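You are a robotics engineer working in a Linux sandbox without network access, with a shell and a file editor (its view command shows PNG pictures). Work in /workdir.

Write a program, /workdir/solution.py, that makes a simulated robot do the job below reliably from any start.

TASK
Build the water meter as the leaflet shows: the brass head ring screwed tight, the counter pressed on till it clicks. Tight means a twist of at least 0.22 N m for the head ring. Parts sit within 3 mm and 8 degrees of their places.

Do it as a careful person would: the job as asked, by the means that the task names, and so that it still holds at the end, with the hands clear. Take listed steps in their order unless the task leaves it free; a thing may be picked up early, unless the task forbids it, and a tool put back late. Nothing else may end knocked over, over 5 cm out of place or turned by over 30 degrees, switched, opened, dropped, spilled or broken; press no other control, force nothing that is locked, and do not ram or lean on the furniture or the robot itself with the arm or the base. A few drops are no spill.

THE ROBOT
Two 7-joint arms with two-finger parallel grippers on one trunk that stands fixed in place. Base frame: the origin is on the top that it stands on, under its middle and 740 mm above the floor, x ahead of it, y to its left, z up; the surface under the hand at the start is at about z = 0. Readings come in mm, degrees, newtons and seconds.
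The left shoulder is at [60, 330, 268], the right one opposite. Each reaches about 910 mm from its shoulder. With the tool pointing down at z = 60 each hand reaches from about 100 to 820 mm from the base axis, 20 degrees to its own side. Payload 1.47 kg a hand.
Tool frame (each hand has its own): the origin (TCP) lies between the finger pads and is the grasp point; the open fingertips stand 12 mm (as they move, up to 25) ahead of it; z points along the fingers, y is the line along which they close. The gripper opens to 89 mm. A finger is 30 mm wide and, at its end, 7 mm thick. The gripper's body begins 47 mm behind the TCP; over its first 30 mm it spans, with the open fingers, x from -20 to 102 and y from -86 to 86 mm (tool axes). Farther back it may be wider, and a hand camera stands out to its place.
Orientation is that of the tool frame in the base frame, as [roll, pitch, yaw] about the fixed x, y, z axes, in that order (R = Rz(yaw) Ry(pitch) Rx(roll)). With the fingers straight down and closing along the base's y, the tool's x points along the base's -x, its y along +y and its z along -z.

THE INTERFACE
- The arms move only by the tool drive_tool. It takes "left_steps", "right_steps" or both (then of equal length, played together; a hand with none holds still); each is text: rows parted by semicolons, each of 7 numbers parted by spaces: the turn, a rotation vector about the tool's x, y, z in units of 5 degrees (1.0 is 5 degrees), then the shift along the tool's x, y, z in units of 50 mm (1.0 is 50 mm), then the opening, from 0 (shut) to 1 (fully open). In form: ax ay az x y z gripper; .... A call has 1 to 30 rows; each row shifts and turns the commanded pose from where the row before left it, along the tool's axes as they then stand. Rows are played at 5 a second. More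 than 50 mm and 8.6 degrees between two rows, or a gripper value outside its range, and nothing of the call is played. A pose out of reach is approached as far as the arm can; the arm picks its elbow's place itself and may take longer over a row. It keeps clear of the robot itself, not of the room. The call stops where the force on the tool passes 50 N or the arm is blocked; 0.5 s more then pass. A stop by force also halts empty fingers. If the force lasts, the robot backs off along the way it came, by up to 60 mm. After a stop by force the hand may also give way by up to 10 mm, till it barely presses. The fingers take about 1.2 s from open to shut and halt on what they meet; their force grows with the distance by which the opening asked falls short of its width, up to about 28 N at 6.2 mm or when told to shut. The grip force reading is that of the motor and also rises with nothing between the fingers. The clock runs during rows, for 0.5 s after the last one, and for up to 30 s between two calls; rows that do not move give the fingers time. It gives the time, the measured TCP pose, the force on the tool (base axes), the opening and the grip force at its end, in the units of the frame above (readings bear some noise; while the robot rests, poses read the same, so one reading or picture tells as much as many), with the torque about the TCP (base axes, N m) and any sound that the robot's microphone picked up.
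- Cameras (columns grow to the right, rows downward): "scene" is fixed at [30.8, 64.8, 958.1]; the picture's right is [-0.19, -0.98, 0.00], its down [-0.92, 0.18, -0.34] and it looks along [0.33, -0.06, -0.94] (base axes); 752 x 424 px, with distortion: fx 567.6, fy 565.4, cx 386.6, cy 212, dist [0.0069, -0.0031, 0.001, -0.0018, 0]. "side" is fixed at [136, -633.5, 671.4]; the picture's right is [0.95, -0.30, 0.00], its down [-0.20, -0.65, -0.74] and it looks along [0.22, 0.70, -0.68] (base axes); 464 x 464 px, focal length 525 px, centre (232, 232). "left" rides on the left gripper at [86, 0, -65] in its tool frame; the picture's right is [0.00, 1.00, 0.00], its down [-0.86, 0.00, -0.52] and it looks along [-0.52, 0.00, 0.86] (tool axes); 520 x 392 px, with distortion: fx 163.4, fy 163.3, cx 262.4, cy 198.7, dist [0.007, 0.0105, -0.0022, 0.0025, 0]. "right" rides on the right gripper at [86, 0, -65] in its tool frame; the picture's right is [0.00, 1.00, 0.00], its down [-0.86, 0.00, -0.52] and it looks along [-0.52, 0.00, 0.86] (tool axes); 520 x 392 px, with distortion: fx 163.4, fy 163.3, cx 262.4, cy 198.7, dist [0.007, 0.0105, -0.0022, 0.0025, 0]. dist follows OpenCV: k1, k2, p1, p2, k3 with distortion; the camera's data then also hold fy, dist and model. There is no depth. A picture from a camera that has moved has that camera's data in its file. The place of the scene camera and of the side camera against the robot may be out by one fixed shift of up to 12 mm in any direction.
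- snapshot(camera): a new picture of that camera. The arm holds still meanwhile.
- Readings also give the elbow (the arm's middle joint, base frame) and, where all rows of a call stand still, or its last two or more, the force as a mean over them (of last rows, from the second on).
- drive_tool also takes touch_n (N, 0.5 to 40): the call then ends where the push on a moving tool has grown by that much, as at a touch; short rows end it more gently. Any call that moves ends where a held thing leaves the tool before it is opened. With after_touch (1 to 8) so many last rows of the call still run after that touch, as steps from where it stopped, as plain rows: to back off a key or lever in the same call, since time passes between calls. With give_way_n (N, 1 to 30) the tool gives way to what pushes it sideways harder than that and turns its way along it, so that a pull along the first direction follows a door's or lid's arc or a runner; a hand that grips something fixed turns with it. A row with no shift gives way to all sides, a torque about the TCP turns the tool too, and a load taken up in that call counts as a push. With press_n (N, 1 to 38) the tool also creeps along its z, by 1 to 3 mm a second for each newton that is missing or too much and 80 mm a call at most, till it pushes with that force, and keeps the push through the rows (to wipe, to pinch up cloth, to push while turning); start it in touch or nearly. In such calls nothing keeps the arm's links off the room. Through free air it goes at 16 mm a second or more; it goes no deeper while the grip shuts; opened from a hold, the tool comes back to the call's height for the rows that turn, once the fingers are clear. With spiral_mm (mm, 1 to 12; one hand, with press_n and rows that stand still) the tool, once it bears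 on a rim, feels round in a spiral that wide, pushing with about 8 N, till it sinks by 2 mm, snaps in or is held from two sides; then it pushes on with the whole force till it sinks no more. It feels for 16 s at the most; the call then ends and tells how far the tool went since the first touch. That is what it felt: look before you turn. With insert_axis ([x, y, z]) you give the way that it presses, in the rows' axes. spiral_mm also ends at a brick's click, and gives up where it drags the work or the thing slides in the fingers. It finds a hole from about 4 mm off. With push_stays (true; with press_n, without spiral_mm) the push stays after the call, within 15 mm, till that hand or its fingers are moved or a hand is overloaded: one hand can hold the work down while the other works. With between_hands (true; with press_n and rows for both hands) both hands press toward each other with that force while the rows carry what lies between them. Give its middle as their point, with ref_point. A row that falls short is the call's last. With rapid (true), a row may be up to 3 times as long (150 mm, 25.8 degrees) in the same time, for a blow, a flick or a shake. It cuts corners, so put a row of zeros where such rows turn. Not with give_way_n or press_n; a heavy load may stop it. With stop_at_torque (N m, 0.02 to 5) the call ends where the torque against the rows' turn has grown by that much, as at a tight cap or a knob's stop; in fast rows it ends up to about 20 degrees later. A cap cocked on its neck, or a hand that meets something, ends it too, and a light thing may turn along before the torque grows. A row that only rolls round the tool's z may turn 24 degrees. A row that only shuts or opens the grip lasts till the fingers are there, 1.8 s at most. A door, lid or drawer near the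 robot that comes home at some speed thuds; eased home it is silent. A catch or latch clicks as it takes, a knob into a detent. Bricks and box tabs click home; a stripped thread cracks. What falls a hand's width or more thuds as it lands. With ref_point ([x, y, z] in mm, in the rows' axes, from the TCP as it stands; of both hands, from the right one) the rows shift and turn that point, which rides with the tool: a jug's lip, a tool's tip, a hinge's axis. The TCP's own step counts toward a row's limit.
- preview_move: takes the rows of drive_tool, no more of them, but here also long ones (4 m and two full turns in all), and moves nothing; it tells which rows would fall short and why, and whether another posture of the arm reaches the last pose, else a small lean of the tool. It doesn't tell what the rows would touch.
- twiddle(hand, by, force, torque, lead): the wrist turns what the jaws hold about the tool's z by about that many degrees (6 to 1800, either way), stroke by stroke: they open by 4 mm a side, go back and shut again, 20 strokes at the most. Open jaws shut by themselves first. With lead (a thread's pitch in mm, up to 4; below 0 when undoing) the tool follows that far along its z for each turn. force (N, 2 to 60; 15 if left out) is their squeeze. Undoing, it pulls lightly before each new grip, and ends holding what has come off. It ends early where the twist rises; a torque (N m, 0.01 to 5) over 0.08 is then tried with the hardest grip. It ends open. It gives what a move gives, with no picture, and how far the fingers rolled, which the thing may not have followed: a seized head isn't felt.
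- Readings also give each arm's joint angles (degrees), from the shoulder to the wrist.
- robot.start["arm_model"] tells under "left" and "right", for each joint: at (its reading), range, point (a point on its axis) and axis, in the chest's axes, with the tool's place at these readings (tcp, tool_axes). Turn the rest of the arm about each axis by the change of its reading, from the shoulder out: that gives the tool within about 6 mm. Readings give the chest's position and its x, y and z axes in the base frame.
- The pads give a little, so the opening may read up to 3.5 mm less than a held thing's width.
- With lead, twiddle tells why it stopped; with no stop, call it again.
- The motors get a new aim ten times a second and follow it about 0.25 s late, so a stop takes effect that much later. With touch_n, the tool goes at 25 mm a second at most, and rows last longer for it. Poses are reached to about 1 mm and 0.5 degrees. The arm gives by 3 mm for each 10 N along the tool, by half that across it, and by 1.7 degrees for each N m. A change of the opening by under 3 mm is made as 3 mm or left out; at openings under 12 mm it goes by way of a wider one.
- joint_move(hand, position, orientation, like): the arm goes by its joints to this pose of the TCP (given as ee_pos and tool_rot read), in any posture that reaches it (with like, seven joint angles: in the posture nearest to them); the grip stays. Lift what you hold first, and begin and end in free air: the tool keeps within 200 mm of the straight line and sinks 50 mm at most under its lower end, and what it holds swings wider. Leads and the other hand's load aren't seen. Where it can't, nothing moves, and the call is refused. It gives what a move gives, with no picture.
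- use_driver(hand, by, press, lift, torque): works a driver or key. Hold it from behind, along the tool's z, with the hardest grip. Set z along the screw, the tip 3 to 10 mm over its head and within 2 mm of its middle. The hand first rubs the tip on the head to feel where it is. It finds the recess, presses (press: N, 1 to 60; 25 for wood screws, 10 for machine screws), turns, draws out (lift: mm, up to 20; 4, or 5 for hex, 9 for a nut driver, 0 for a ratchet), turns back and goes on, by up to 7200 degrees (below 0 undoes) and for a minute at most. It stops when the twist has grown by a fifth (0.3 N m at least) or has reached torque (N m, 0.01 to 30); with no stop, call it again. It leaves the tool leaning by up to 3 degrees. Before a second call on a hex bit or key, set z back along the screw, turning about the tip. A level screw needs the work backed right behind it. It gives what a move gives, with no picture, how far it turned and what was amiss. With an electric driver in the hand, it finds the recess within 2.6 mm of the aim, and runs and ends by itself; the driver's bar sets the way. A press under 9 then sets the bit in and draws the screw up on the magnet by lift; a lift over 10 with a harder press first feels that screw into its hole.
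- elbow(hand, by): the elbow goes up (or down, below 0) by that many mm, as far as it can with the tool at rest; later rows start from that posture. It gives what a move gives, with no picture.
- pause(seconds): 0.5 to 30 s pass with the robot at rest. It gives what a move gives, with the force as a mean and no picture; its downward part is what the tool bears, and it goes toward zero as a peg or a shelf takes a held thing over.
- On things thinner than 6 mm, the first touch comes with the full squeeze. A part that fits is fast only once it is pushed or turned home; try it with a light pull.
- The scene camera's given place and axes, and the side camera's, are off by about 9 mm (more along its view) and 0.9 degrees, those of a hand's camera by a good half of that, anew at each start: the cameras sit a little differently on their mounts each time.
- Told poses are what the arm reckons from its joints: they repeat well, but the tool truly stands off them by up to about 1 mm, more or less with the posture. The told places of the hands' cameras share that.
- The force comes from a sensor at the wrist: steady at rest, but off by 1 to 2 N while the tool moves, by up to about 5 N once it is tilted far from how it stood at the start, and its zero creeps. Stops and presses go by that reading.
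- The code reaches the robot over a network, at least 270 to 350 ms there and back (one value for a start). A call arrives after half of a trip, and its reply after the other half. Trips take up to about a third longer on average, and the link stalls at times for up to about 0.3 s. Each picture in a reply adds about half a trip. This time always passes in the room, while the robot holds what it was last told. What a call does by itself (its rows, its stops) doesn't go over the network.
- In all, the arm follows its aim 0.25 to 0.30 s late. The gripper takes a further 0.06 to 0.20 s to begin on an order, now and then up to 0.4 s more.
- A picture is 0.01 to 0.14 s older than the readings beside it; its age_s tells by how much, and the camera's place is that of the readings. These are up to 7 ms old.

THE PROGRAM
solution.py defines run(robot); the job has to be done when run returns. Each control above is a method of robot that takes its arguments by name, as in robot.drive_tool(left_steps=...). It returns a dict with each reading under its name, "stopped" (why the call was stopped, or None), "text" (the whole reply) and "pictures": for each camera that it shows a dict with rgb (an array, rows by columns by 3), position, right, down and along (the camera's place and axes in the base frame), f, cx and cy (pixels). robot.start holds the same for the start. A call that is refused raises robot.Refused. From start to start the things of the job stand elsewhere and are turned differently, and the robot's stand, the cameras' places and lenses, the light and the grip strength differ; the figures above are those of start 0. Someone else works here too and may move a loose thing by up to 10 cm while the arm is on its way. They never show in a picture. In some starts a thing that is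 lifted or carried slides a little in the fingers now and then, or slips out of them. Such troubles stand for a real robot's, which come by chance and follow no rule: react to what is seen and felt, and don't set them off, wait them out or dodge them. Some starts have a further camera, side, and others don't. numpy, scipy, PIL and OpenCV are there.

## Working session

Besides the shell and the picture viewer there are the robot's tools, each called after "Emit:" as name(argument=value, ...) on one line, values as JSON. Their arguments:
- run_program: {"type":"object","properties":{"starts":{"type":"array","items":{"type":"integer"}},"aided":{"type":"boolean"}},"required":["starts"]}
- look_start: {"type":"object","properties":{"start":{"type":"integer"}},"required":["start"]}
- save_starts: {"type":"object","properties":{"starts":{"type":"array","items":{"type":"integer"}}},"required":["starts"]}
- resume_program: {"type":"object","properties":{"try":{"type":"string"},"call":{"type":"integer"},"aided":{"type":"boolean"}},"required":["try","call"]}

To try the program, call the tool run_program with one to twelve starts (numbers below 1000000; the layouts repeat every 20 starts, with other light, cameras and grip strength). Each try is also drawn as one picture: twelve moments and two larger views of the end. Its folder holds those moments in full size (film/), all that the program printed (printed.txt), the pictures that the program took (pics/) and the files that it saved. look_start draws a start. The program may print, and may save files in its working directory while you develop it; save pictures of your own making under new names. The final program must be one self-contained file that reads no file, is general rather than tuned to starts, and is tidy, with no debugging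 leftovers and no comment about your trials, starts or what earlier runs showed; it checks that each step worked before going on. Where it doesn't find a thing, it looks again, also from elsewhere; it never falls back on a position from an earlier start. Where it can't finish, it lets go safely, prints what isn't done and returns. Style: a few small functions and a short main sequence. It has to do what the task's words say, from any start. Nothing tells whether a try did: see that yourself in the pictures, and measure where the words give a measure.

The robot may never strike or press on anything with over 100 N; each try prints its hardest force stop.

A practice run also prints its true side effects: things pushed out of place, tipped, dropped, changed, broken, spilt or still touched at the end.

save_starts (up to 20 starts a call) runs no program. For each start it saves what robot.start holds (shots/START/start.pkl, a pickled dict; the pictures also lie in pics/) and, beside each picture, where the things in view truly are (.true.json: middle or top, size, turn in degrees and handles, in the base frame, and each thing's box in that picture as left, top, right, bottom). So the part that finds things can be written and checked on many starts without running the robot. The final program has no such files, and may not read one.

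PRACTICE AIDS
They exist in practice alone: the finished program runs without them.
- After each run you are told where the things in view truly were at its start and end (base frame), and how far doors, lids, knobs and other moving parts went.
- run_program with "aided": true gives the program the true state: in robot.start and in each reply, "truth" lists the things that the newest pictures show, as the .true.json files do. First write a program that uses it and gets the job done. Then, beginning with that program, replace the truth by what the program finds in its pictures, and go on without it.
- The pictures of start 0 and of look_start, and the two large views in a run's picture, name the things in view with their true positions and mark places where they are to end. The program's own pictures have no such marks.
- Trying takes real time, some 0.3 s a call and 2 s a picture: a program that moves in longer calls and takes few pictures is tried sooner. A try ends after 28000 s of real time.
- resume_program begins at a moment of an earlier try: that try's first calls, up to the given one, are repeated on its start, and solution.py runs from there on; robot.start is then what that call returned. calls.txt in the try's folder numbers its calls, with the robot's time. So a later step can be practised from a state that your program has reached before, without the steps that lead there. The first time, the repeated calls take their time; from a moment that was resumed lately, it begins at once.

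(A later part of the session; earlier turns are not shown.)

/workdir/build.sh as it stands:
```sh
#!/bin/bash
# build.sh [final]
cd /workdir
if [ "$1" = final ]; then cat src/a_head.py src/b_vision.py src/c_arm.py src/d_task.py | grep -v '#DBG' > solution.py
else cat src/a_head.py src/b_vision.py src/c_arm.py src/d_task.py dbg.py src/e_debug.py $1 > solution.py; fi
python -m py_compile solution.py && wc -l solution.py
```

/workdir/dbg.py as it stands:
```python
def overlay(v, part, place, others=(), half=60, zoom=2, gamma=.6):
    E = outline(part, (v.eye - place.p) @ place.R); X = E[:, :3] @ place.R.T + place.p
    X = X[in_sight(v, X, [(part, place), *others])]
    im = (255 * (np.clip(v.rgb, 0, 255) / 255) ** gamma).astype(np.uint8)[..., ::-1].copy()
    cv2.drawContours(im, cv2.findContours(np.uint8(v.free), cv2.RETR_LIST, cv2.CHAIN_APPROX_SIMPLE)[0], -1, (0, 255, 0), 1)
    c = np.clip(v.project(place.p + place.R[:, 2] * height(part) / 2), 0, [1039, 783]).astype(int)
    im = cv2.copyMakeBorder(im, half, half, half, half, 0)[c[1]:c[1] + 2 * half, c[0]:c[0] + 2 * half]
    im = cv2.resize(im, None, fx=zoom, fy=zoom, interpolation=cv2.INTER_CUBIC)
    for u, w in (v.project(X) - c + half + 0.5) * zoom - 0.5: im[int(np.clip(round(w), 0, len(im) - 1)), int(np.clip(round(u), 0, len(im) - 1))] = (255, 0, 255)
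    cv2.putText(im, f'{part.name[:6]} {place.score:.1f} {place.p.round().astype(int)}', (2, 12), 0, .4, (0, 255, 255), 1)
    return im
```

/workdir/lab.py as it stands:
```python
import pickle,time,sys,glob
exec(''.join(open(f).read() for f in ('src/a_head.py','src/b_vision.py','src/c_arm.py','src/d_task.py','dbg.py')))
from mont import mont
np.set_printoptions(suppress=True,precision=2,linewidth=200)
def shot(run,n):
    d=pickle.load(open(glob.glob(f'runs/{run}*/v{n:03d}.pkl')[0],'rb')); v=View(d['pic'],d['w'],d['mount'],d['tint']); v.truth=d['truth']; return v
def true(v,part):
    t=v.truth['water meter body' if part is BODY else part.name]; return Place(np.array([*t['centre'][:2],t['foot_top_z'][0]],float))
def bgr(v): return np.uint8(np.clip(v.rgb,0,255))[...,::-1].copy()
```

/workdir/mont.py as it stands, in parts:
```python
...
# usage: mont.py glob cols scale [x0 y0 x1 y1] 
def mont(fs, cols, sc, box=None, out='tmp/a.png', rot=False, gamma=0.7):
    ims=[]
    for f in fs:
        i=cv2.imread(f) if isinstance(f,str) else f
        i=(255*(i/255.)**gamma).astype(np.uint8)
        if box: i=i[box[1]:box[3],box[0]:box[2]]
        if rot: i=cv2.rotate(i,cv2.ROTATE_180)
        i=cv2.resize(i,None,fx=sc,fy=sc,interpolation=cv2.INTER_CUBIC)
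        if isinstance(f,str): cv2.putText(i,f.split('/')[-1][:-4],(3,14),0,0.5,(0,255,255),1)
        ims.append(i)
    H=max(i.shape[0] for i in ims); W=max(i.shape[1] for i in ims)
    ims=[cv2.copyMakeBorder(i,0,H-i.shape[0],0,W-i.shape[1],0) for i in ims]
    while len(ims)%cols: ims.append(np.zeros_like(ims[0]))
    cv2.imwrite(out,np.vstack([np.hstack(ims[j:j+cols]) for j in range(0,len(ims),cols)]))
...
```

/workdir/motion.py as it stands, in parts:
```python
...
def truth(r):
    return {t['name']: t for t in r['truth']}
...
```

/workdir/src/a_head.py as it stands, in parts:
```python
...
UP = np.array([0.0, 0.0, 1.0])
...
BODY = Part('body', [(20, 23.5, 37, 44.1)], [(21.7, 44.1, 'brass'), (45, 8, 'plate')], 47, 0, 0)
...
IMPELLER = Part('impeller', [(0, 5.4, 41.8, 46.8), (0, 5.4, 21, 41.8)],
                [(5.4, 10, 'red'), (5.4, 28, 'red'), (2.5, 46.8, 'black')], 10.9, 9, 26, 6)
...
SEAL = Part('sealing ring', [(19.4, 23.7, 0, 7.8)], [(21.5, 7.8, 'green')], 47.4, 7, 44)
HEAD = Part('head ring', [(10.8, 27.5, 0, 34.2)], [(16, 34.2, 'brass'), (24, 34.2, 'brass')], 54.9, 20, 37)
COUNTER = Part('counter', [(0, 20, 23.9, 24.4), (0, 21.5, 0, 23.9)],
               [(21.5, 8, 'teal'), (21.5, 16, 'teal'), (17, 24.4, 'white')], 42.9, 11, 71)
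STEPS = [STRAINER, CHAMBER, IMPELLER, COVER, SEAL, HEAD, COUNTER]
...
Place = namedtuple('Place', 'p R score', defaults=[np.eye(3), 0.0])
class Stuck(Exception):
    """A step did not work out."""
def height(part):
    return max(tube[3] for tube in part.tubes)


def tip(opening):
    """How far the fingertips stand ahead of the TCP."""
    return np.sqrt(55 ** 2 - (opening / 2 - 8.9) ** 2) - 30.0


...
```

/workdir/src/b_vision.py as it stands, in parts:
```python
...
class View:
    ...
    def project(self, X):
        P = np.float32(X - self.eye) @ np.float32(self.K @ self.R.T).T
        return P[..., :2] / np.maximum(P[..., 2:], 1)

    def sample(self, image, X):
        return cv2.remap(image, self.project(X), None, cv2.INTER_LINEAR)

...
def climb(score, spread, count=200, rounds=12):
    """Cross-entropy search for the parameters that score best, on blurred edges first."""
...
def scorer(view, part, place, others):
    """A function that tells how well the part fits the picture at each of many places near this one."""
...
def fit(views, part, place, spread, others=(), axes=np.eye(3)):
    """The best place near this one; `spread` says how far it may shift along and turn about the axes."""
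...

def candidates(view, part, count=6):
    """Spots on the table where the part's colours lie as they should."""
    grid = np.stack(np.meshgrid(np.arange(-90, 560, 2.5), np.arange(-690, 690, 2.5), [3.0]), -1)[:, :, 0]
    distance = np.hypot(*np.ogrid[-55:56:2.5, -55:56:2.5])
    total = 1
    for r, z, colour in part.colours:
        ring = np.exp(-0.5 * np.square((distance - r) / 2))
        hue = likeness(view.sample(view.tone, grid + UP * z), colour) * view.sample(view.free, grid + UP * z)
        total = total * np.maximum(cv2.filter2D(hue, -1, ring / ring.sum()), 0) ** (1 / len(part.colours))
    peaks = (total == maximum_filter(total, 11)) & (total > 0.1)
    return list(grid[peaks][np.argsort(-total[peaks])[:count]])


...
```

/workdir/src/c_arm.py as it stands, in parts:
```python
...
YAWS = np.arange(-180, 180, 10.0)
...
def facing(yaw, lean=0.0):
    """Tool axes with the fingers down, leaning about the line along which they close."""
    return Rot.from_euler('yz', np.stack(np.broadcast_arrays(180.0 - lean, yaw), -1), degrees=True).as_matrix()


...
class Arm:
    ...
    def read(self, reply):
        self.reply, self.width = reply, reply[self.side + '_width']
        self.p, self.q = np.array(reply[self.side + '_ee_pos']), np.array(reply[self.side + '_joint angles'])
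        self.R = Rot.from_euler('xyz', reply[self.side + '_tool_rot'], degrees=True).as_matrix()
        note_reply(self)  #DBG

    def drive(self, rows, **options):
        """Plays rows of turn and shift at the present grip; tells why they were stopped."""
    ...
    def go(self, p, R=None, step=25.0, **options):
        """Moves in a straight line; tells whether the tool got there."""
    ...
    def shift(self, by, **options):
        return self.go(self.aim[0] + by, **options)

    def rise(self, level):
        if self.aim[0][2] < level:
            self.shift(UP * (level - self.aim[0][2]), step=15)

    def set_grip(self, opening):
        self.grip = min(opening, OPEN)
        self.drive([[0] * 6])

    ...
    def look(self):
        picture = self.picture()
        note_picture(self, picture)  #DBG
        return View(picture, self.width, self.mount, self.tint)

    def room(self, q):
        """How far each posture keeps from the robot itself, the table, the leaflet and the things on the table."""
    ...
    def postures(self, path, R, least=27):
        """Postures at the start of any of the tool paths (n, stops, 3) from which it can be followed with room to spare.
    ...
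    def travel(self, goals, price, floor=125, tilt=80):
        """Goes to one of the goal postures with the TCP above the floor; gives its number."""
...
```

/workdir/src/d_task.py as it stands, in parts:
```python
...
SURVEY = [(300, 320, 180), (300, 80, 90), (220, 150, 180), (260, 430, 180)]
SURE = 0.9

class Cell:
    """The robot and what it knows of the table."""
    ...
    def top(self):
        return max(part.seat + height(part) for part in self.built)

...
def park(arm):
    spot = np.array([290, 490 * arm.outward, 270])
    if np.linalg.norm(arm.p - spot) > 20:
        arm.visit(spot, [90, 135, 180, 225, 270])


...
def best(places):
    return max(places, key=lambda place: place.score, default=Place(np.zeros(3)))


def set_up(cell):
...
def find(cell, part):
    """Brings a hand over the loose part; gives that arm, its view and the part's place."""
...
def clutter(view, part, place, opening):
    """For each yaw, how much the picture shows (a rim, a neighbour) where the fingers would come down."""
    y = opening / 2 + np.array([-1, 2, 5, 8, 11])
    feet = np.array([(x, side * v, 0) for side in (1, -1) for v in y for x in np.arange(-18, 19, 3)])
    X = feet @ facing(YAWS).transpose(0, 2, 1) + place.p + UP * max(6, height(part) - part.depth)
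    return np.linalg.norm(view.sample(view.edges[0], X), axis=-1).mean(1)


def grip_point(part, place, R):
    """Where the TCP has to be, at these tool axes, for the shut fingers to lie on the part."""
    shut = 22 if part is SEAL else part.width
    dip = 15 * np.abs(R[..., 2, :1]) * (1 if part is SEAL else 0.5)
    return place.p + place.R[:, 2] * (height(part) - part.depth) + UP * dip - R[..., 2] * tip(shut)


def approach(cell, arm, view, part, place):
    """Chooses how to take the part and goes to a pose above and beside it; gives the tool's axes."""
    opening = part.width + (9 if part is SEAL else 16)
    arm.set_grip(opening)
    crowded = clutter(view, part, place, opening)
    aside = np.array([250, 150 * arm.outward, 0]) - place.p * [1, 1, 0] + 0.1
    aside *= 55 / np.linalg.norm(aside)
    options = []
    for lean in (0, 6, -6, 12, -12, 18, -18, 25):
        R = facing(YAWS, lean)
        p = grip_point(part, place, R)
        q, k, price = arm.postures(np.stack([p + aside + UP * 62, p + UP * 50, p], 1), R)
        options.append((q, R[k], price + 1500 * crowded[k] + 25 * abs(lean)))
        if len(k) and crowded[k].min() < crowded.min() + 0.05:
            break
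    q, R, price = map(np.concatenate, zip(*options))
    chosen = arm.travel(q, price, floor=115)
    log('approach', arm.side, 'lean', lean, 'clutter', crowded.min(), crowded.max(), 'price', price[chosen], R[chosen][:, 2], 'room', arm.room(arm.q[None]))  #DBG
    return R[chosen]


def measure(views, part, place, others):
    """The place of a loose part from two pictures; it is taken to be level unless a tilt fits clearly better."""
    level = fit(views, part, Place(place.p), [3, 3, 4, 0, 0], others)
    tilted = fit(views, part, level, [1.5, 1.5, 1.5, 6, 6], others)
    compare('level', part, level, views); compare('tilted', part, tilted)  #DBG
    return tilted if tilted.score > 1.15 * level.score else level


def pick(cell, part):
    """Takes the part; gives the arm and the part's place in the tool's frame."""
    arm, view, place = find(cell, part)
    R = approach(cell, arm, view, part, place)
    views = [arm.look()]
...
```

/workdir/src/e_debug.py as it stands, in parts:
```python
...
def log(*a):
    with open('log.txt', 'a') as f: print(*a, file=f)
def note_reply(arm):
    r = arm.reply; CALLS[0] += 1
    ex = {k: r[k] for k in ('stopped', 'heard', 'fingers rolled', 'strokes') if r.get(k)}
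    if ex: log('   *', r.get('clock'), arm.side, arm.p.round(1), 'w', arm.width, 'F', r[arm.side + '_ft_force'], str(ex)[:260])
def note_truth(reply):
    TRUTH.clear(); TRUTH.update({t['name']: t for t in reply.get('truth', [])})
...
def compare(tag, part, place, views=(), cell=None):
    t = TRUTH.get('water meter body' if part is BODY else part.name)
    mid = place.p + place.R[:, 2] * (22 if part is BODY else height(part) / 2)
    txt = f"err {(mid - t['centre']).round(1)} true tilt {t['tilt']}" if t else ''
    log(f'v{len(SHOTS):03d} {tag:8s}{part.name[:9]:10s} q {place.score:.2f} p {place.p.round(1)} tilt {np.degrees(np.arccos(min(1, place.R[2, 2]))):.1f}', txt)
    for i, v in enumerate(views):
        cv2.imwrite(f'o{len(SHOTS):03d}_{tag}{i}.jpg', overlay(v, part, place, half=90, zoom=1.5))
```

```bash
cd /workdir && cat > tmp/ed.py <<'EOF'
import re
s=open('src/d_task.py').read()
i=s.index('def grip_point'); 
s=s[:i]+'''def grip_point(part, place, R):
    """Where the TCP has to be, at these tool axes, for the shut fingers to lie on the part."""
    lean = R[..., 2, :1]
    if part is SEAL:
        return place.p + UP * 15 * np.abs(lean) + R[..., 0] * np.clip(30 * lean, -6, 6) * [1, 1, 0] - R[..., 2] * tip(SQUEEZED)
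    return place.p + place.R[:, 2] * (height(part) - part.depth) + UP * 7 * np.abs(lean) - R[..., 2] * tip(part.width)


def approach(cell, arm, view, part, place):
    """Chooses how to take the part and goes to a pose above and beside it; gives the tool's axes."""
    opening = part.width + (9 if part is SEAL else 16)
    arm.set_grip(opening)
    crowded = clutter(view, part, place, opening)
    aside = np.array([250, 150 * arm.outward, 0]) - place.p * [1, 1, 0] + 0.1
    aside *= 55 / np.linalg.norm(aside)
    options = []
    for lean in (0, 6, -6, 12, -12, 18, -18, 25):
        R = facing(YAWS, lean)
        p = grip_point(part, place, R)
        q, k, price = arm.postures(np.stack([p + aside + UP * 62, p + UP * 50, p], 1), R)
        options.append((q, R[k], price + 1500 * crowded[k] + 25 * abs(lean)))
        if len(k) and crowded[k].min() < crowded.min() + 0.05:
            break
    q, R, price = map(np.concatenate, zip(*options))
    chosen = arm.travel(q, price, floor=115)
    log('approach', arm.side, 'lean', lean, 'clutter', crowded.min(), crowded.max(), 'price', price[chosen], R[chosen][:, 2], 'room', arm.room(arm.q[None]))  #DBG
    return R[chosen]


def measure(views, part, place, others):
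    """The place of a loose part from two pictures; it is taken to be level unless a tilt fits clearly better."""
    level = fit(views, part, Place(place.p), [3, 3, 4, 0, 0], others)
    tilted = fit(views, part, level, [1.5, 1.5, 1.5, 6, 6], others)
    compare('level', part, level, views); compare('tilted', part, tilted)  #DBG
    return tilted if tilted.score > 1.15 * level.score else level


def still_there(cell, view, part, place):
    now = fit([view], part, place, [1.5, 1.5, 0, 0, 0], cell.stack())
    compare('still', part, now, [view])  #DBG
    if now.score < SEEN or np.linalg.norm(now.p - place.p) > 4:
        raise Stuck(f'the {part.name} has moved')
    return now


def pick(cell, part):
    """Takes the part; gives the arm and the part's place in the tool's frame."""
    arm, view, place = find(cell, part)
    R = approach(cell, arm, view, part, place)
    views = [arm.look()]
    arm.go(grip_point(part, place, R) + UP * 50, R)
    views.append(arm.look())
    place = measure(views, part, place, cell.stack())
    for view in views:
        still_there(cell, view, part, place)
    cell.places[part.name] = place
    goal = grip_point(part, place, R) + arm.aim[0] - view.tcp
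    arm.go(goal + UP * 35)
    arm.go(goal - UP * 9 * (part is SEAL), step=2.5, touch_n=3)
    log('down', (arm.p - goal).round(1))  #DBG
    if arm.p[2] > goal[2] + 1.5 * (part is not SEAL):
        raise Stuck(f'the fingers met something on the way to the {part.name}')
    if part is SEAL:
        arm.shift(UP * 2.5)
    view = arm.look()
    place = still_there(cell, view, part, place)
    arm.set_grip(0)
    arm.set_grip(0)
    arm.shift(UP * (max(cell.top(), 55) + 15 - place.p[2]), step=10)
    held = Place((place.p - view.tcp) @ view.tool * [1, 0, 1], view.tool.T @ place.R)
    return arm, in_hand(arm, arm.look(), part, held)


def check_grip(arm, part):
    if not (12 < arm.width < 35 if part is SEAL else abs(arm.width - part.width) < 4.5):
        raise Stuck(f'the {part.name} slipped out')


def in_hand(arm, view, part, held):
    """Checks that the part is still held, and follows it if it has slid; gives its place in the tool's frame."""
    check_grip(arm, part)
    if part is SEAL:
        compare('seal', part, view.placed(held), [view])  #DBG
        return held
    same = fit([view], part, view.placed(held), [0.7, 0.4, 0, 0, 0], axes=view.tool)
    slid = fit([view], part, view.placed(held), [3, 0.4, 4, 0, 7], axes=view.tool)
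    compare('same', part, same, [view]); compare('slid', part, slid, [view])  #DBG
    now = slid if slid.score > 1.45 * same.score else same
    return Place((now.p - view.tcp) @ view.tool, view.tool.T @ now.R, now.score)


def find_stack(cell, view, others=()):
    """Finds the axis of what is built so far, and searches the picture if it is not where it was."""
    def refine(centre):
        stack = cell.stack(centre)
        scores = [(scorer(view, part, place, [*stack[:i], *stack[i + 1:], *others]), place)
                  for i, (part, place) in enumerate(stack) if part in shown]
        step, score = climb(lambda d, sharp: np.mean([s(place.p + d, np.tile(place.R, (len(d), 1, 1)), sharp)
                                                      for s, place in scores], 0), [3, 3, 0])
        return Place(centre + step, score=score)
    shown = [part for part in cell.built if part is not IMPELLER][-2:]
    found = refine(cell.places[BODY.name].p)
    compare('stack', BODY, found, [view])  #DBG
    if found.score < SEEN:
        found = best([found] + [refine(spot * [1, 1, 0]) for part in shown for spot in candidates(view, part, part.seat)])
        compare('stack2', BODY, found, [view])  #DBG
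    if found.score < SEEN:
        raise Stuck('the meter is not to be seen')
    cell.places[BODY.name] = found
    return found.p


def carry(cell, arm, part, held):
    """Brings the held part, upright, over the stack."""
    R = facing(YAWS, np.degrees(np.arctan2(-held.R[0, 2], -held.R[2, 2])))
    over = cell.places[BODY.name].p + UP * (cell.top() + 15) - R @ held.p
    path = np.stack([over - R[:, :, 0] * [40, 40, 0], over, over - UP * (cell.top() + 15 - part.seat)], 1)
    q, _, price = arm.postures(path, R)
    arm.travel(q, price, floor=over[0, 2] - 8, tilt=35)


def lower(arm, part, held, level):
    """Lowers the held part till it touches, feeling for the way in if it meets a rim; tells whether it got home."""
    def miss():
        check_grip(arm, part)
        log('   miss', ((arm.p + arm.R @ held.p)[2] - level).round(1))  #DBG
        return (arm.p + arm.R @ held.p)[2] - level
    arm.shift(-UP * (miss() + 7), step=2, touch_n=1.5 if part is SEAL else 3)
    if miss() > 3 and part is not SEAL:
        arm.drive([[0] * 6] * 3, press_n=6, spiral_mm=4, insert_axis=(-arm.R[2]).tolist())
    return abs(miss()) < 5


def insert(cell, arm, part, held):
    """Lines the part up with the stack by sight and sets it in."""
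    for _ in range(4):
        carry(cell, arm, part, held)
        view = arm.look()
        before, held = view.placed(held), in_hand(arm, view, part, held)
        now = view.placed(held)
        step = find_stack(cell, view, [(part, now)]) + UP * (cell.top() + 5) - now.p
        if np.hypot(*step[:2]) < 60 and now.R[:, 2] @ before.R[:, 2] > 0.999:
            arm.shift(step)
            if lower(arm, part, held, RESTS.get(part.name, part.seat)):
                return
            arm.rise(arm.p[2] + cell.top() + 15 - (arm.p + arm.R @ held.p)[2])
    raise Stuck(f'the {part.name} does not go in')


def release(cell, arm, part):
    arm.set_grip(part.width + (8 if part is SEAL else 12))
    arm.rise(cell.top() + 70)


def tighten(cell, arm):
    R = facing(YAWS)
    p = cell.places[BODY.name].p + UP * (HEAD.seat + height(HEAD) - 17 - tip(HEAD.width))
    q, _, price = arm.postures(np.tile([p + UP * 50, p], (len(R), 1, 1)), R)
    arm.travel(q, price + np.abs(q[:, 6]), floor=110)
    view = arm.look()
    ring = fit([view], HEAD, Place(cell.places[BODY.name].p + UP * 41), [2, 2, 0, 0, 0])
    compare('ring', HEAD, ring, [view])  #DBG
    arm.shift(ring.p * [1, 1, 0] + UP * p[2] - view.tcp, step=4, touch_n=4)
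    arm.read(cell.robot.twiddle(hand=arm.side, by=1500, force=20, torque=0.35, lead=1.25))
    arm.aim = arm.p, arm.R


def build(cell, part):
    arm, held = pick(cell, part)
    insert(cell, arm, part, held)
    if part is COUNTER:
        arm.drive([[0] * 6] * 8, press_n=25, insert_axis=(-arm.R[2]).tolist())
    release(cell, arm, part)
    if part is HEAD:
        tighten(cell, arm)
        release(cell, arm, part)
    view = arm.look()
    seated = fit([view], part, Place(cell.places[BODY.name].p + UP * part.seat), [0.7, 0.7, 0.7, 0, 0], cell.stack())
    compare('seated', part, seated, [view])  #DBG
    seated = fit([view], part, Place(cell.places[BODY.name].p + UP * part.seat), [3, 3, 8, 10, 10], cell.stack())
    compare('free', part, seated, [view])  #DBG
    cell.built.append(part)


def run(robot):
    cell = Cell(robot)
    set_up(cell)
    for part in STEPS:
        for attempt in range(3):
            try:
                build(cell, part)
                break
            except Stuck as trouble:
                log('STUCK', trouble)  #DBG
                for arm in cell.arms:
                    arm.rise(130)
        else:
            return
    for arm in cell.arms:
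        park(arm)
'''
s=s.replace("SURE = 0.9","SURE, SEEN = 0.55, 0.35\nSQUEEZED = 22\nRESTS = {SEAL.name: 83, HEAD.name: 41, COUNTER.name: 73}")
open('src/d_task.py','w').write(s)
s=open('src/b_vision.py').read()
s=s.replace('''    def sample(self''','''    def placed(self, held):
        """Where a thing stands that has this place in the tool's frame."""
        return Place(self.tcp + self.tool @ held.p, self.tool @ held.R)

    def sample(self''')
s=s.replace('''def candidates(view, part, count=6):
    """Spots on the table where''','''def candidates(view, part, level=3.0, count=6):
    """Spots at this level where''').replace("2.5), [3.0]), -1)","2.5), [level]), -1)")
open('src/b_vision.py','w').write(s)
s=open('src/e_debug.py').read()
s=s.replace("""str(ex)[:260])""","""str(ex).replace('the force on the tool changed by as much as was asked','touch').split('; the commanded')[0][:200])""")
s=s.replace("""    if ex: log(""","""    if r.get('truth'): note_truth(r)
    if ex: log(""")
open('src/e_debug.py','w').write(s)
EOF
python tmp/ed.py && ./build.sh
```

```text
851 solution.py
```

Emit:
run_program(starts=[11,2,9], aided=true)

```text
start 11: the program ran to its end; ended at 544 s after 317 calls; force stops 0; side effects: none; picture: runs/032_start11/film.png
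truly, at the start (base frame, mm): water meter body middle [290.0, 9.0, 22.0], turned -165.0 degrees; strainer basket middle [250.0, 194.0, 22.0], turned 69.0 degrees; measuring chamber middle [345.0, 324.0, 26.0], turned -100.0 degrees; impeller middle [204.0, 234.0, 29.0], turned -10.0 degrees; chamber cover middle [329.0, 180.0, 18.0], turned -94.0 degrees; sealing ring middle [240.0, -321.0, 9.0], turned -76.0 degrees; head ring middle [385.0, -365.0, 22.0], turned 18.0 degrees; counter middle [363.0, -234.0, 17.0], turned -63.0 degrees; water meter leaflet middle [579.0, 24.0, 133.0], turned -90.0 degrees; meter insert tray middle [293.0, 238.0, 6.0], turned -94.0 degrees; meter head tray middle [302.0, -296.0, 6.0], turned -78.0 degrees
truly, at the end (base frame, mm): water meter body middle [290.0, 9.0, 22.0], turned -165.0 degrees; strainer basket middle [291.0, 9.0, 37.0], turned 59.0 degrees; measuring chamber middle [291.0, 9.0, 42.0], turned -144.0 degrees; impeller middle [291.0, 9.0, 50.0], turned -54.0 degrees; chamber cover middle [290.0, 9.0, 70.0], turned -49.0 degrees; sealing ring middle [291.0, 8.0, 48.0], turned -30.0 degrees; head ring middle [290.0, 9.0, 58.0], turned 21.0 degrees; counter middle [363.0, -234.0, 17.0], turned -63.0 degrees; meter insert tray middle [293.0, 238.0, 6.0], turned -94.0 degrees; water meter leaflet middle [579.0, 24.0, 133.0], turned -90.0 degrees; meter head tray middle [302.0, -296.0, 6.0], turned -78.0 degrees

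start 2: the program ran to its end; ended at 533 s after 294 calls; force stops 0; side effects: none; picture: runs/032_start2/film.png
truly, at the start (base frame, mm): water meter body middle [267.0, -64.0, 22.0], turned 94.0 degrees; strainer basket middle [271.0, 210.0, 22.0], turned 70.0 degrees; measuring chamber middle [317.0, 77.0, 26.0], turned -71.0 degrees; impeller middle [91.0, 98.0, 24.0], turned 140.0 degrees; chamber cover middle [409.0, 134.0, 18.0], turned -121.0 degrees; sealing ring middle [271.0, -258.0, 9.0], turned -96.0 degrees; head ring middle [382.0, -360.0, 22.0], turned -116.0 degrees; counter middle [343.0, -245.0, 17.0], turned -22.0 degrees; water meter leaflet middle [578.0, 21.0, 133.0], turned -85.0 degrees; meter insert tray middle [320.0, 170.0, 6.0], turned -90.0 degrees; meter head tray middle [313.0, -318.0, 6.0], turned -96.0 degrees
truly, at the end (base frame, mm): water meter body middle [267.0, -64.0, 22.0], turned 94.0 degrees; strainer basket middle [268.0, -64.0, 37.0], turned 40.0 degrees; measuring chamber middle [268.0, -64.0, 42.0], turned -63.0 degrees; impeller middle [268.0, -63.0, 50.0], turned -142.0 degrees; chamber cover middle [268.0, -64.0, 70.0], turned -153.0 degrees; sealing ring middle [267.0, -64.0, 48.0], turned -56.0 degrees; head ring middle [267.0, -64.0, 58.0], turned -153.0 degrees; counter middle [343.0, -245.0, 17.0], turned -22.0 degrees; meter head tray middle [313.0, -318.0, 6.0], turned -96.0 degrees; meter insert tray middle [320.0, 170.0, 6.0], turned -90.0 degrees; water meter leaflet middle [578.0, 21.0, 133.0], turned -85.0 degrees

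start 9: the program ran to its end; ended at 348 s after 185 calls; force stops 0; side effects: none; picture: runs/032_start9/film.png
truly, at the start (base frame, mm): water meter body middle [262.0, -160.0, 22.0], turned -179.0 degrees; strainer basket middle [81.0, 108.0, 17.0], turned 79.0 degrees; measuring chamber middle [220.0, 69.0, 26.0], turned 15.0 degrees; impeller middle [173.0, 37.0, 29.0], turned 81.0 degrees; chamber cover middle [284.0, 15.0, 18.0], turned -132.0 degrees; sealing ring middle [56.0, -421.0, 4.0], turned 45.0 degrees; head ring middle [297.0, -463.0, 22.0], turned 103.0 degrees; counter middle [246.0, -379.0, 17.0], turned -112.0 degrees; water meter leaflet middle [515.0, -164.0, 133.0], turned -89.0 degrees; meter insert tray middle [210.0, 39.0, 6.0], turned -90.0 degrees
truly, at the end (base frame, mm): water meter body middle [262.0, -160.0, 22.0], turned -179.0 degrees; strainer basket middle [262.0, -161.0, 37.0], turned -96.0 degrees; measuring chamber middle [263.0, -162.0, 42.0], turned 24.0 degrees; impeller middle [262.0, -162.0, 50.0], turned 78.0 degrees; chamber cover middle [262.0, -162.0, 70.0], turned -164.0 degrees; sealing ring middle [56.0, -421.0, 4.0], turned 45.0 degrees; head ring middle [297.0, -463.0, 22.0], turned 103.0 degrees; counter middle [246.0, -379.0, 17.0], turned -112.0 degrees; meter head tray middle [237.0, -449.0, 6.0], turned -95.0 degrees
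```

```bash
cd /workdir && cut -c1-170 runs/032_start11/log.txt
```

```text
mount left [ 2.98  0.95 10.74 -0.36 -0.04 -0.18] [ 0.1  -0.06]
mount right [-0.57 -6.91  8.8   0.1  -0.24 -0.25] [ 0.04 -0.02]
v000 survey  body       q 1.23 p [289.3   8.3   3. ] tilt 0.0 err [-0.7 -0.7  3. ] true tilt 0
v000 survey  strainer   q 1.61 p [249.7 194.6   3. ] tilt 0.0 err [-0.3  0.6 -2.4] true tilt 0
v000 survey  measuring  q 1.81 p [344.7 330.4   3. ] tilt 0.0 err [-0.3  6.4 -2.4] true tilt 0
v000 survey  impeller   q 1.19 p [203.1 235.1   3. ] tilt 0.0 err [-0.9  1.1 -2.6] true tilt 0
v000 survey  chamber c  q 2.37 p [329.2 181.3   3. ] tilt 0.0 err [ 0.2  1.3 -2.2] true tilt 0
v000 survey  sealing r  q 1.60 p [ 238.6 -323.5    3. ] tilt 0.0 err [-1.4 -2.5 -2.1] true tilt 0
v000 survey  head ring  q 2.56 p [ 383.2 -363.     3. ] tilt 0.0 err [-1.8  2.  -1.9] true tilt 0
v000 survey  counter    q 2.30 p [ 361.  -231.2    3. ] tilt 0.0 err [-2.   2.8 -1.8] true tilt 0
v001 find    strainer   q 1.60 p [249.5 194.7   3. ] tilt 0.0 err [-0.5  0.7 -2.4] true tilt 0
approach left lean 0 clutter 0.10789547 0.5047117 price -288.1567840576172 [-0.  0. -1.] room [101.31]
v003 level   strainer   q 1.35 p [250.  193.7   5.4] tilt 0.0 err [-0.  -0.3  0.1] true tilt 0
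v003 tilted  strainer   q 1.35 p [249.7 194.3   5. ] tilt 0.7 err [-0.2  0.1 -0.3] true tilt 0
v003 still   strainer   q 1.34 p [249.9 194.2   5.4] tilt 0.0 err [-0.1  0.2  0.1] true tilt 0
v003 still   strainer   q 1.38 p [250.3 193.4   5.4] tilt 0.0 err [ 0.3 -0.6  0.1] true tilt 0
down [-0.3  0.1  0.3]
v004 still   strainer   q 1.13 p [250.2 194.1   5.4] tilt 0.0 err [0.2 0.1 0.1] true tilt 0
v005 same    strainer   q 0.83 p [249.5 194.2  69.5] tilt 0.7 err [-0.5  0.2  0.2] true tilt 0
v005 slid    strainer   q 1.05 p [248.2 195.   67.5] tilt 1.1 err [-1.6  0.9 -1.8] true tilt 0
v006 same    strainer   q 0.80 p [264.4  38.2  59.2] tilt 0.8 err [0.4 0.2 0.9] true tilt 1
v006 slid    strainer   q 0.99 p [263.5  39.3  59.2] tilt 1.9 err [-0.1  0.9  0.8] true tilt 1
v006 stack   body       q 1.37 p [290.5   9.8   0. ] tilt 0.0 err [0.5 0.8 0. ] true tilt 0
   miss 29.0
   * 106.4 left [289.7  10.5  70.2] w 36.4 F [-0.3, -0.1, 0.3] {'stopped': "stopped in row 17 (left hand): touch
   miss 0.6
   miss 0.6
v007 seated  strainer   q 0.49 p [289.4  12.3  17.8] tilt 0.0 err [-0.6  3.3 -2.5] true tilt 0
v007 free    strainer   q 0.95 p [284.9  20.5  11. ] tilt 11.1 err [-5.1  8.3 -9.7] true tilt 0
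v008 find    measuring  q 0.61 p [342. 325.   3.] tilt 0.0 err [-3.   1.  -2.4] true tilt 0
approach left lean 0 clutter 0.23663409 0.4869733 price -95.048828125 [-0. -0. -1.] room [98.24]
v010 level   measuring  q 0.75 p [344.4 324.9   4.8] tilt 0.0 err [-0.6  0.9 -0.6] true tilt 0
v010 tilted  measuring  q 0.74 p [342.8 324.6   4.7] tilt 2.9 err [-1.2  0.8 -0.7] true tilt 0
v010 still   measuring  q 0.74 p [344.1 325.4   4.8] tilt 0.0 err [-0.9  1.4 -0.6] true tilt 0
v010 still   measuring  q 0.67 p [342.5 324.3   4.8] tilt 0.0 err [-2.5  0.3 -0.6] true tilt 0
down [-0.4  0.  -0.1]
v011 still   measuring  q 0.89 p [343.  324.4   4.8] tilt 0.0 err [-2.   0.4 -0.6] true tilt 0
v012 same    measuring  q 0.97 p [342.4 324.6  69.8] tilt 0.4 err [-1.6  0.6  0.4] true tilt 0
v012 slid    measuring  q 1.38 p [343.9 324.6  69.2] tilt 7.6 err [-2.8  0.6 -0.4] true tilt 0
v013 same    measuring  q 1.24 p [265.6  40.1  67.9] tilt 0.8 err [-1.4  1.   0.5] true tilt 0
v013 slid    measuring  q 1.57 p [265.7  39.6  68.2] tilt 1.7 err [-0.9  0.2  0.7] true tilt 0
v013 stack   body       q 0.54 p [289.   10.6   0. ] tilt 0.0 err [-1.   1.6  0. ] true tilt 0
   miss 36.2
   * 149.9 left [290.    9.9  79.3] w 30.4 F [-0.1, 0.3, 0.1] {'stopped': "stopped in row 21 (left hand): touch
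   miss -0.3
   miss -0.3
v014 seated  measuring  q 0.76 p [290.5  12.6  20.9] tilt 0.0 err [ 0.5  3.6 -1.5] true tilt 0
v014 free    measuring  q 0.91 p [282.8  21.3  15. ] tilt 10.5 err [-4.8  9.3 -7.8] true tilt 0
v015 find    impeller   q 0.97 p [203.9 232.9   3. ] tilt 0.0 err [-0.1 -1.1 -2.6] true tilt 0
approach left lean 0 clutter 0.24916537 0.75470483 price -76.251953125 [-0. -0. -1.] room [110.99]
v017 level   impeller   q 1.00 p [204.5 234.3   5.6] tilt 0.0 err [0.5 0.3 0. ] true tilt 0
v017 tilted  impeller   q 1.06 p [203.8 233.2   5.9] tilt 2.0 err [ 0.2 -0.1  0.3] true tilt 0
v017 still   impeller   q 0.82 p [204.8 234.6   5.6] tilt 0.0 err [0.8 0.6 0. ] true tilt 0
v017 still   impeller   q 1.08 p [204.4 234.2   5.6] tilt 0.0 err [0.4 0.2 0. ] true tilt 0
down [0.2 0.  0.3]
v018 still   impeller   q 1.33 p [204.2 234.7   5.6] tilt 0.0 err [0.2 0.7 0. ] true tilt 0
v019 same    impeller   q 1.03 p [204.9 234.9  78.5] tilt 0.9 err [0.7 0.9 0.9] true tilt 0
v019 slid    impeller   q 1.09 p [204.6 234.   77.5] tilt 0.9 err [ 0.4 -0.1 -0.1] true tilt 0
v020 same    impeller   q 0.81 p [255.3  -9.3  77.8] tilt 0.7 err [ 0.2 -0.3  0.2] true tilt 0
v020 slid    impeller   q 0.87 p [249.7 -12.3  76.7] tilt 6.6 err [-3.  -1.9 -1.1] true tilt 0
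v020 stack   body       q 0.37 p [288.1   9.5   0. ] tilt 0.0 err [-1.9  0.5  0. ] true tilt 0
   miss 42.1
   * 195.7 left [286.7   9.5 126.4] w 10.9 F [-0.3, 0.1, 1.0] {'stopped': "stopped in row 5 (left hand): touch
   miss 37.7
   * 202.5 left [287.5   7.4  90.2] w 10.9 F [-0.4, -0.1, 1.5] {'stopped': 'stopped in row 3 (left hand): it sank and bears again, or is held from two sides
   miss 1.5
v021 seated  impeller   q 0.22 p [288.7  10.1  26.3] tilt 0.0 err [-0.3  1.1 -0.3] true tilt 1
v021 free    impeller   q 0.20 p [275.4  18.5  26.2] tilt 20.4 err [-7.2  4.4 -1.9] true tilt 1
v022 find    chamber c  q 1.40 p [328.6 178.7   3. ] tilt 0.0 err [-0.4 -1.3 -2.2] true tilt 0
approach left lean 0 clutter 0.5566525 0.6241212 price 384.97882080078125 [-0. -0. -1.] room [95.33]
v024 level   chamber c  q 1.23 p [328.4 180.    5.2] tilt 0.0 err [-0.6  0.  -0. ] true tilt 0
v024 tilted  chamber c  q 1.22 p [327.5 179.7   4.4] tilt 7.2 err [ 0.1  0.2 -0.9] true tilt 0
v024 still   chamber c  q 1.71 p [328.4 180.2   5.2] tilt 0.0 err [-0.6  0.2 -0. ] true tilt 0
v024 still   chamber c  q 0.45 p [331.  181.5   5.2] tilt 0.0 err [ 2.   1.5 -0. ] true tilt 0
down [-0.  -0.  -0.3]
v025 still   chamber c  q 1.23 p [328.  179.6   5.2] tilt 0.0 err [-1.  -0.4 -0. ] true tilt 0
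v026 same    chamber c  q 0.63 p [327.2 180.3  87.6] tilt 0.7 err [-0.8 -0.7  0.3] true tilt 1
v026 slid    chamber c  q 0.61 p [325.4 177.6  78.7] tilt 2.6 err [-3.1 -3.7 -8.6] true tilt 1
v027 same    chamber c  q 0.40 p [264.5  39.2  87.9] tilt 0.9 err [ 1.5  0.2 -0.4] true tilt 0
v027 slid    chamber c  q 0.59 p [266.8  34.6  92.9] tilt 2.7 err [ 3.5 -3.9  4.7] true tilt 0
v027 stack   body       q 0.33 p [288.   11.2   0. ] tilt 0.0 err [-2.   2.2  0. ] true tilt 0
v027 stack2  body       q 0.33 p [288.   11.2   0. ] tilt 0.0 err [-2.   2.2  0. ] true tilt 0
STUCK the meter is not to be seen
v028 find    chamber c  q 0.65 p [212.7 206.5   3. ] tilt 0.0 err [-116.3   26.5  -91.2] true tilt 0
   * 248.3 left [328.2 180.6 134.6] w 35.6 F [-0.2, -0.3, -0.4] {'heard': 'thud'}
approach left lean 0 clutter 0.73004395 1.3182423 price 645.06591796875 [ 0.  0. -1.] room [111.3]
v030 level   chamber c  q 0.09 p [255.3 187.9  24. ] tilt 0.0 err [-73.7   6.9  18.8] true tilt 0
v030 tilted  chamber c  q 0.10 p [246.4 190.   28.6] tilt 29.3 err [-76.4   8.2  21.8] true tilt 0
v030 still   chamber c  q 0.06 p [262.2 188.   24. ] tilt 0.0 err [-66.8   7.   18.8] true tilt 0
STUCK the chamber cover has moved
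v031 find    chamber c  q 1.32 p [332.8 181.5   3. ] tilt 0.0 err [ 3.8  0.5 -2.2] true tilt 0
approach left lean 0 clutter 0.66238296 1.3838507 price 543.574462890625 [ 0. -0. -1.] room [119.16]
v033 level   chamber c  q 2.07 p [329.8 181.2   5.2] tilt 0.0 err [ 0.8  0.2 -0.1] true tilt 0
v033 tilted  chamber c  q 2.12 p [330.3 181.1   5.1] tilt 2.1 err [ 0.8  0.1 -0.2] true tilt 0
v033 still   chamber c  q 1.30 p [329.4 181.    5.2] tilt 0.0 err [ 0.4  0.  -0.1] true tilt 0
v033 still   chamber c  q 2.79 p [329.8 181.2   5.2] tilt 0.0 err [ 0.8  0.2 -0.1] true tilt 0
down [-0.  -0.1  0.1]
v034 still   chamber c  q 1.06 p [330.1 180.7   5.2] tilt 0.0 err [ 1.1 -0.3 -0.1] true tilt 0
v035 same    chamber c  q 0.83 p [329.  181.9  87.7] tilt 0.5 err [-0.   0.9 -0.6] true tilt 0
v035 slid    chamber c  q 1.45 p [331.8 181.   92.1] tilt 20.3 err [-1.5  0.8  3.1] true tilt 0
v036 same    chamber c  q 0.83 p [294.7  46.4  87.5] tilt 0.0 err [-0.3  0.4  4.3] true tilt 20
v036 slid    chamber c  q 0.83 p [294.6  46.4  87.4] tilt 0.0 err [-0.3  0.4  4.2] true tilt 20
v036 stack   body       q 0.46 p [289.7   9.4   0. ] tilt 0.0 err [-0.3  0.4  0. ] true tilt 0
   miss 21.2
   * 299.7 left [292.4  19.8 100.6] w 20.0 F [-0.2, 0.8, 0.8] {'stopped': "stopped in row 8 (left hand): touch
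   miss 9.5
   miss 4.2
v037 seated  chamber c  q 1.32 p [288.8   8.7  58.7] tilt 0.0 err [-0.2  0.7  1.5] true tilt 0
v037 free    chamber c  q 1.61 p [289.    8.1  60.3] tilt 4.4 err [0.3 1.  3.1] true tilt 0
v038 find    sealing r  q 2.29 p [ 239.4 -322.     3. ] tilt 0.0 err [-0.6 -1.  -2.1] true tilt 0
approach right lean 0 clutter 0.32652912 0.91863424 price 54.866119384765625 [-0. -0. -1.] room [90.58]
v040 level   sealing r  q 1.78 p [ 238.1 -321.6    4.3] tilt 0.0 err [-1.9 -0.6 -0.8] true tilt 0
v040 tilted  sealing r  q 1.88 p [ 238.6 -321.3    5. ] tilt 2.4 err [-1.6 -0.4 -0.1] true tilt 0
v040 still   sealing r  q 1.91 p [ 238.2 -322.     4.3] tilt 0.0 err [-1.8 -1.  -0.8] true tilt 0
v040 still   sealing r  q 1.87 p [ 237.9 -321.3    4.3] tilt 0.0 err [-2.1 -0.3 -0.8] true tilt 0
   * 368.8 right [ 238.5 -321.1   26.6] w 56.7 F [-0.3, -0.1, 1.3] {'stopped': "stopped in row 18 (right hand): touch
down [-0.   0.3 -2.9]
v041 still   sealing r  q 1.25 p [ 237.  -321.7    4.3] tilt 0.0 err [-3.  -0.7 -0.8] true tilt 0
v042 seal    sealing r  q 0.00 p [ 236.6 -321.5   97.8] tilt 0.0 err [-2.4 -0.5  0.7] true tilt 0
v043 seal    sealing r  q 0.00 p [269.2 -25.8  97.4] tilt 0.0 err [-1.8 -1.8  0.3] true tilt 0
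v043 stack   body       q 0.63 p [288.2   7.9   0. ] tilt 0.0 err [-1.8 -1.1  0. ] true tilt 0
   miss 5.2
   * 389.0 right [289.7   9.5 107.3] w 21.6 F [-0.6, 0.1, 1.0] {'stopped': "stopped in row 5 (right hand): touch
   miss -0.0
   miss -0.0
v044 seated  sealing r  q 1.10 p [286.7   7.5  46.8] tilt 0.0 err [ -2.3  -3.5 -13.3] true tilt 25
v044 free    sealing r  q 1.26 p [287.5   9.9  53.8] tilt 3.0 err [-1.3 -1.1 -6.3] true tilt 25
v045 find    head ring  q 1.40 p [ 382.3 -364.7    3. ] tilt 0.0 err [-2.7  0.3 -1.9] true tilt 0
approach right lean 0 clutter 0.3075112 1.4527926 price 11.266815185546875 [ 0.  0. -1.] room [101.78]
v047 level   head ring  q 2.23 p [ 385.3 -364.4    4.2] tilt 0.0 err [ 0.3  0.6 -0.7] true tilt 0
v047 tilted  head ring  q 2.25 p [ 385.4 -364.3    4.3] tilt 0.6 err [ 0.3  0.6 -0.6] true tilt 0
v047 still   head ring  q 2.36 p [ 385.7 -364.7    4.2] tilt 0.0 err [ 0.7  0.3 -0.7] true tilt 0
v047 still   head ring  q 2.27 p [ 385.  -364.3    4.2] tilt 0.0 err [ 0.   0.7 -0.7] true tilt 0
down [-0.4  0.2  0. ]
v048 still   head ring  q 1.96 p [ 386.2 -364.2    4.2] tilt 0.0 err [ 1.2  0.8 -0.7] true tilt 0
v049 same    head ring  q 2.22 p [ 385.9 -364.4   96.4] tilt 0.9 err [ 0.9  0.6 -0.5] true tilt 0
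v049 slid    head ring  q 2.53 p [ 385.1 -364.4   97.1] tilt 0.9 err [0.  0.6 0.2] true tilt 0
v050 same    head ring  q 2.21 p [326.8  14.2  97.7] tilt 1.2 err [ 0.8  0.3 -0.2] true tilt 0
v050 slid    head ring  q 2.27 p [326.4  14.1  98. ] tilt 1.2 err [0.4 0.2 0.1] true tilt 0
v050 stack   body       q 0.82 p [290.4  13.    0. ] tilt 0.0 err [0.4 4.  0. ] true tilt 0
   miss 46.3
   * 440.3 right [291.4  13.4  88.2] w 54.3 F [-0.4, 0.0, -0.3] {'stopped': "stopped in row 20 (right hand): touch
   miss 11.1
   * 452.0 right [293.4   9.7  76.8] w 54.1 F [-1.0, 1.5, -2.2] {'stopped': 'stopped in row 3 (right hand): it sank and bears again, or is held from two sides
   miss -0.3
STUCK a place is out of reach
v051 find    head ring  q 0.05 p [ 383.6 -352.2    4.2] tilt 0.0 err [  93.6 -361.2  -36.7] true tilt 0
mount left [ 2.94  0.7  10.79 -0.52 -0.03 -0.19] [ 0.1  -0.06]
mount right [-0.62 -6.94  9.11  0.07 -0.22 -0.28] [ 0.04 -0.02]
v052 find    head ring  q 1.04 p [276.1 -20.6   3. ] tilt 0.0 err [-13.9 -29.6 -37.9] true tilt 0
approach right lean 0 clutter 0.4888156 0.8757441 price 386.7804722200308 [-0. -0. -1.] room [76.8]
v054 level   head ring  q 0.73 p [279.  -20.1  16.3] tilt 0.0 err [-11.  -29.1 -24.6] true tilt 0
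v054 tilted  head ring  q 0.98 p [282.2 -14.4  22.4] tilt 12.5 err [ -9.1 -26.9 -19. ] true tilt 0
v054 still   head ring  q 0.15 p [282.9 -10.1  22.4] tilt 12.5 err [ -8.4 -22.5 -19. ] true tilt 0
STUCK the head ring has moved
v055 find    head ring  q 1.19 p [281.4 -18.    3. ] tilt 0.0 err [ -8.6 -27.  -37.9] true tilt 0
approach right lean 0 clutter 1.0660359 1.2357134 price 1281.2288977387932 [-0. -0. -1.] room [71.6]
v057 level   head ring  q 0.74 p [285.5 -16.   20.9] tilt 0.0 err [ -4.5 -25.  -20. ] true tilt 0
v057 tilted  head ring  q 1.07 p [284.1  -8.1  28.4] tilt 13.0 err [ -5.6 -21.  -12.9] true tilt 0
v057 still   head ring  q 0.19 p [284.   -6.3  28.4] tilt 13.0 err [ -5.6 -19.1 -12.9] true tilt 0
STUCK the head ring has moved
```

```bash
cd /workdir && cat mont.py && cat > th.py <<'EOF'
exec(open('lab.py').read())
def crop(v,c,half=130,zoom=1.25,gamma=.7):
    im=(255*(np.clip(v.rgb,0,255)/255)**gamma).astype(np.uint8)[...,::-1]
    c=np.clip(v.project(np.array(c,float)),0,[1039,783]).astype(int)
    im=cv2.copyMakeBorder(im,half,half,half,half,0)[c[1]:c[1]+2*half,c[0]:c[0]+2*half]
    return cv2.resize(im,None,fx=zoom,fy=zoom,interpolation=cv2.INTER_CUBIC)
run=sys.argv[1]; ims=[]
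for n in map(int,sys.argv[2:]):
    v=shot(run,n); b=v.truth.get('water meter body',{'centre':[0,0,0]})['centre']
    c=v.tcp+v.tool@[0,0,35]
    if np.hypot(*(v.tcp-b)[:2])<70: c=(c+[b[0],b[1],50])/2
    im=crop(v,c); cv2.putText(im,str(n),(2,14),0,.5,(0,255,255),1); ims.append(im)
while len(ims)%4: ims.append(ims[0]*0)
cv2.imwrite('tmp/a.png',np.vstack([np.hstack(ims[i:i+4]) for i in range(0,len(ims),4)]))
EOF
python th.py 032_start11 6 7 13 14 20 21 27 35 37 43 44 50
```

```text
import cv2,sys,glob,numpy as np
# usage: mont.py glob cols scale [x0 y0 x1 y1] 
def mont(fs, cols, sc, box=None, out='tmp/a.png', rot=False, gamma=0.7):
    ims=[]
    for f in fs:
        i=cv2.imread(f) if isinstance(f,str) else f
        i=(255*(i/255.)**gamma).astype(np.uint8)
        if box: i=i[box[1]:box[3],box[0]:box[2]]
        if rot: i=cv2.rotate(i,cv2.ROTATE_180)
        i=cv2.resize(i,None,fx=sc,fy=sc,interpolation=cv2.INTER_CUBIC)
        if isinstance(f,str): cv2.putText(i,f.split('/')[-1][:-4],(3,14),0,0.5,(0,255,255),1)
        ims.append(i)
    H=max(i.shape[0] for i in ims); W=max(i.shape[1] for i in ims)
    ims=[cv2.copyMakeBorder(i,0,H-i.shape[0],0,W-i.shape[1],0) for i in ims]
    while len(ims)%cols: ims.append(np.zeros_like(ims[0]))
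    cv2.imwrite(out,np.vstack([np.hstack(ims[j:j+cols]) for j in range(0,len(ims),cols)]))
if __name__=='__main__':
    a=sys.argv
    fs=[f for f in sorted(glob.glob(a[1])) if '/000_' not in f]
    mont(fs,int(a[2]),float(a[3]),[int(v) for v in a[4:8]] or None)
```

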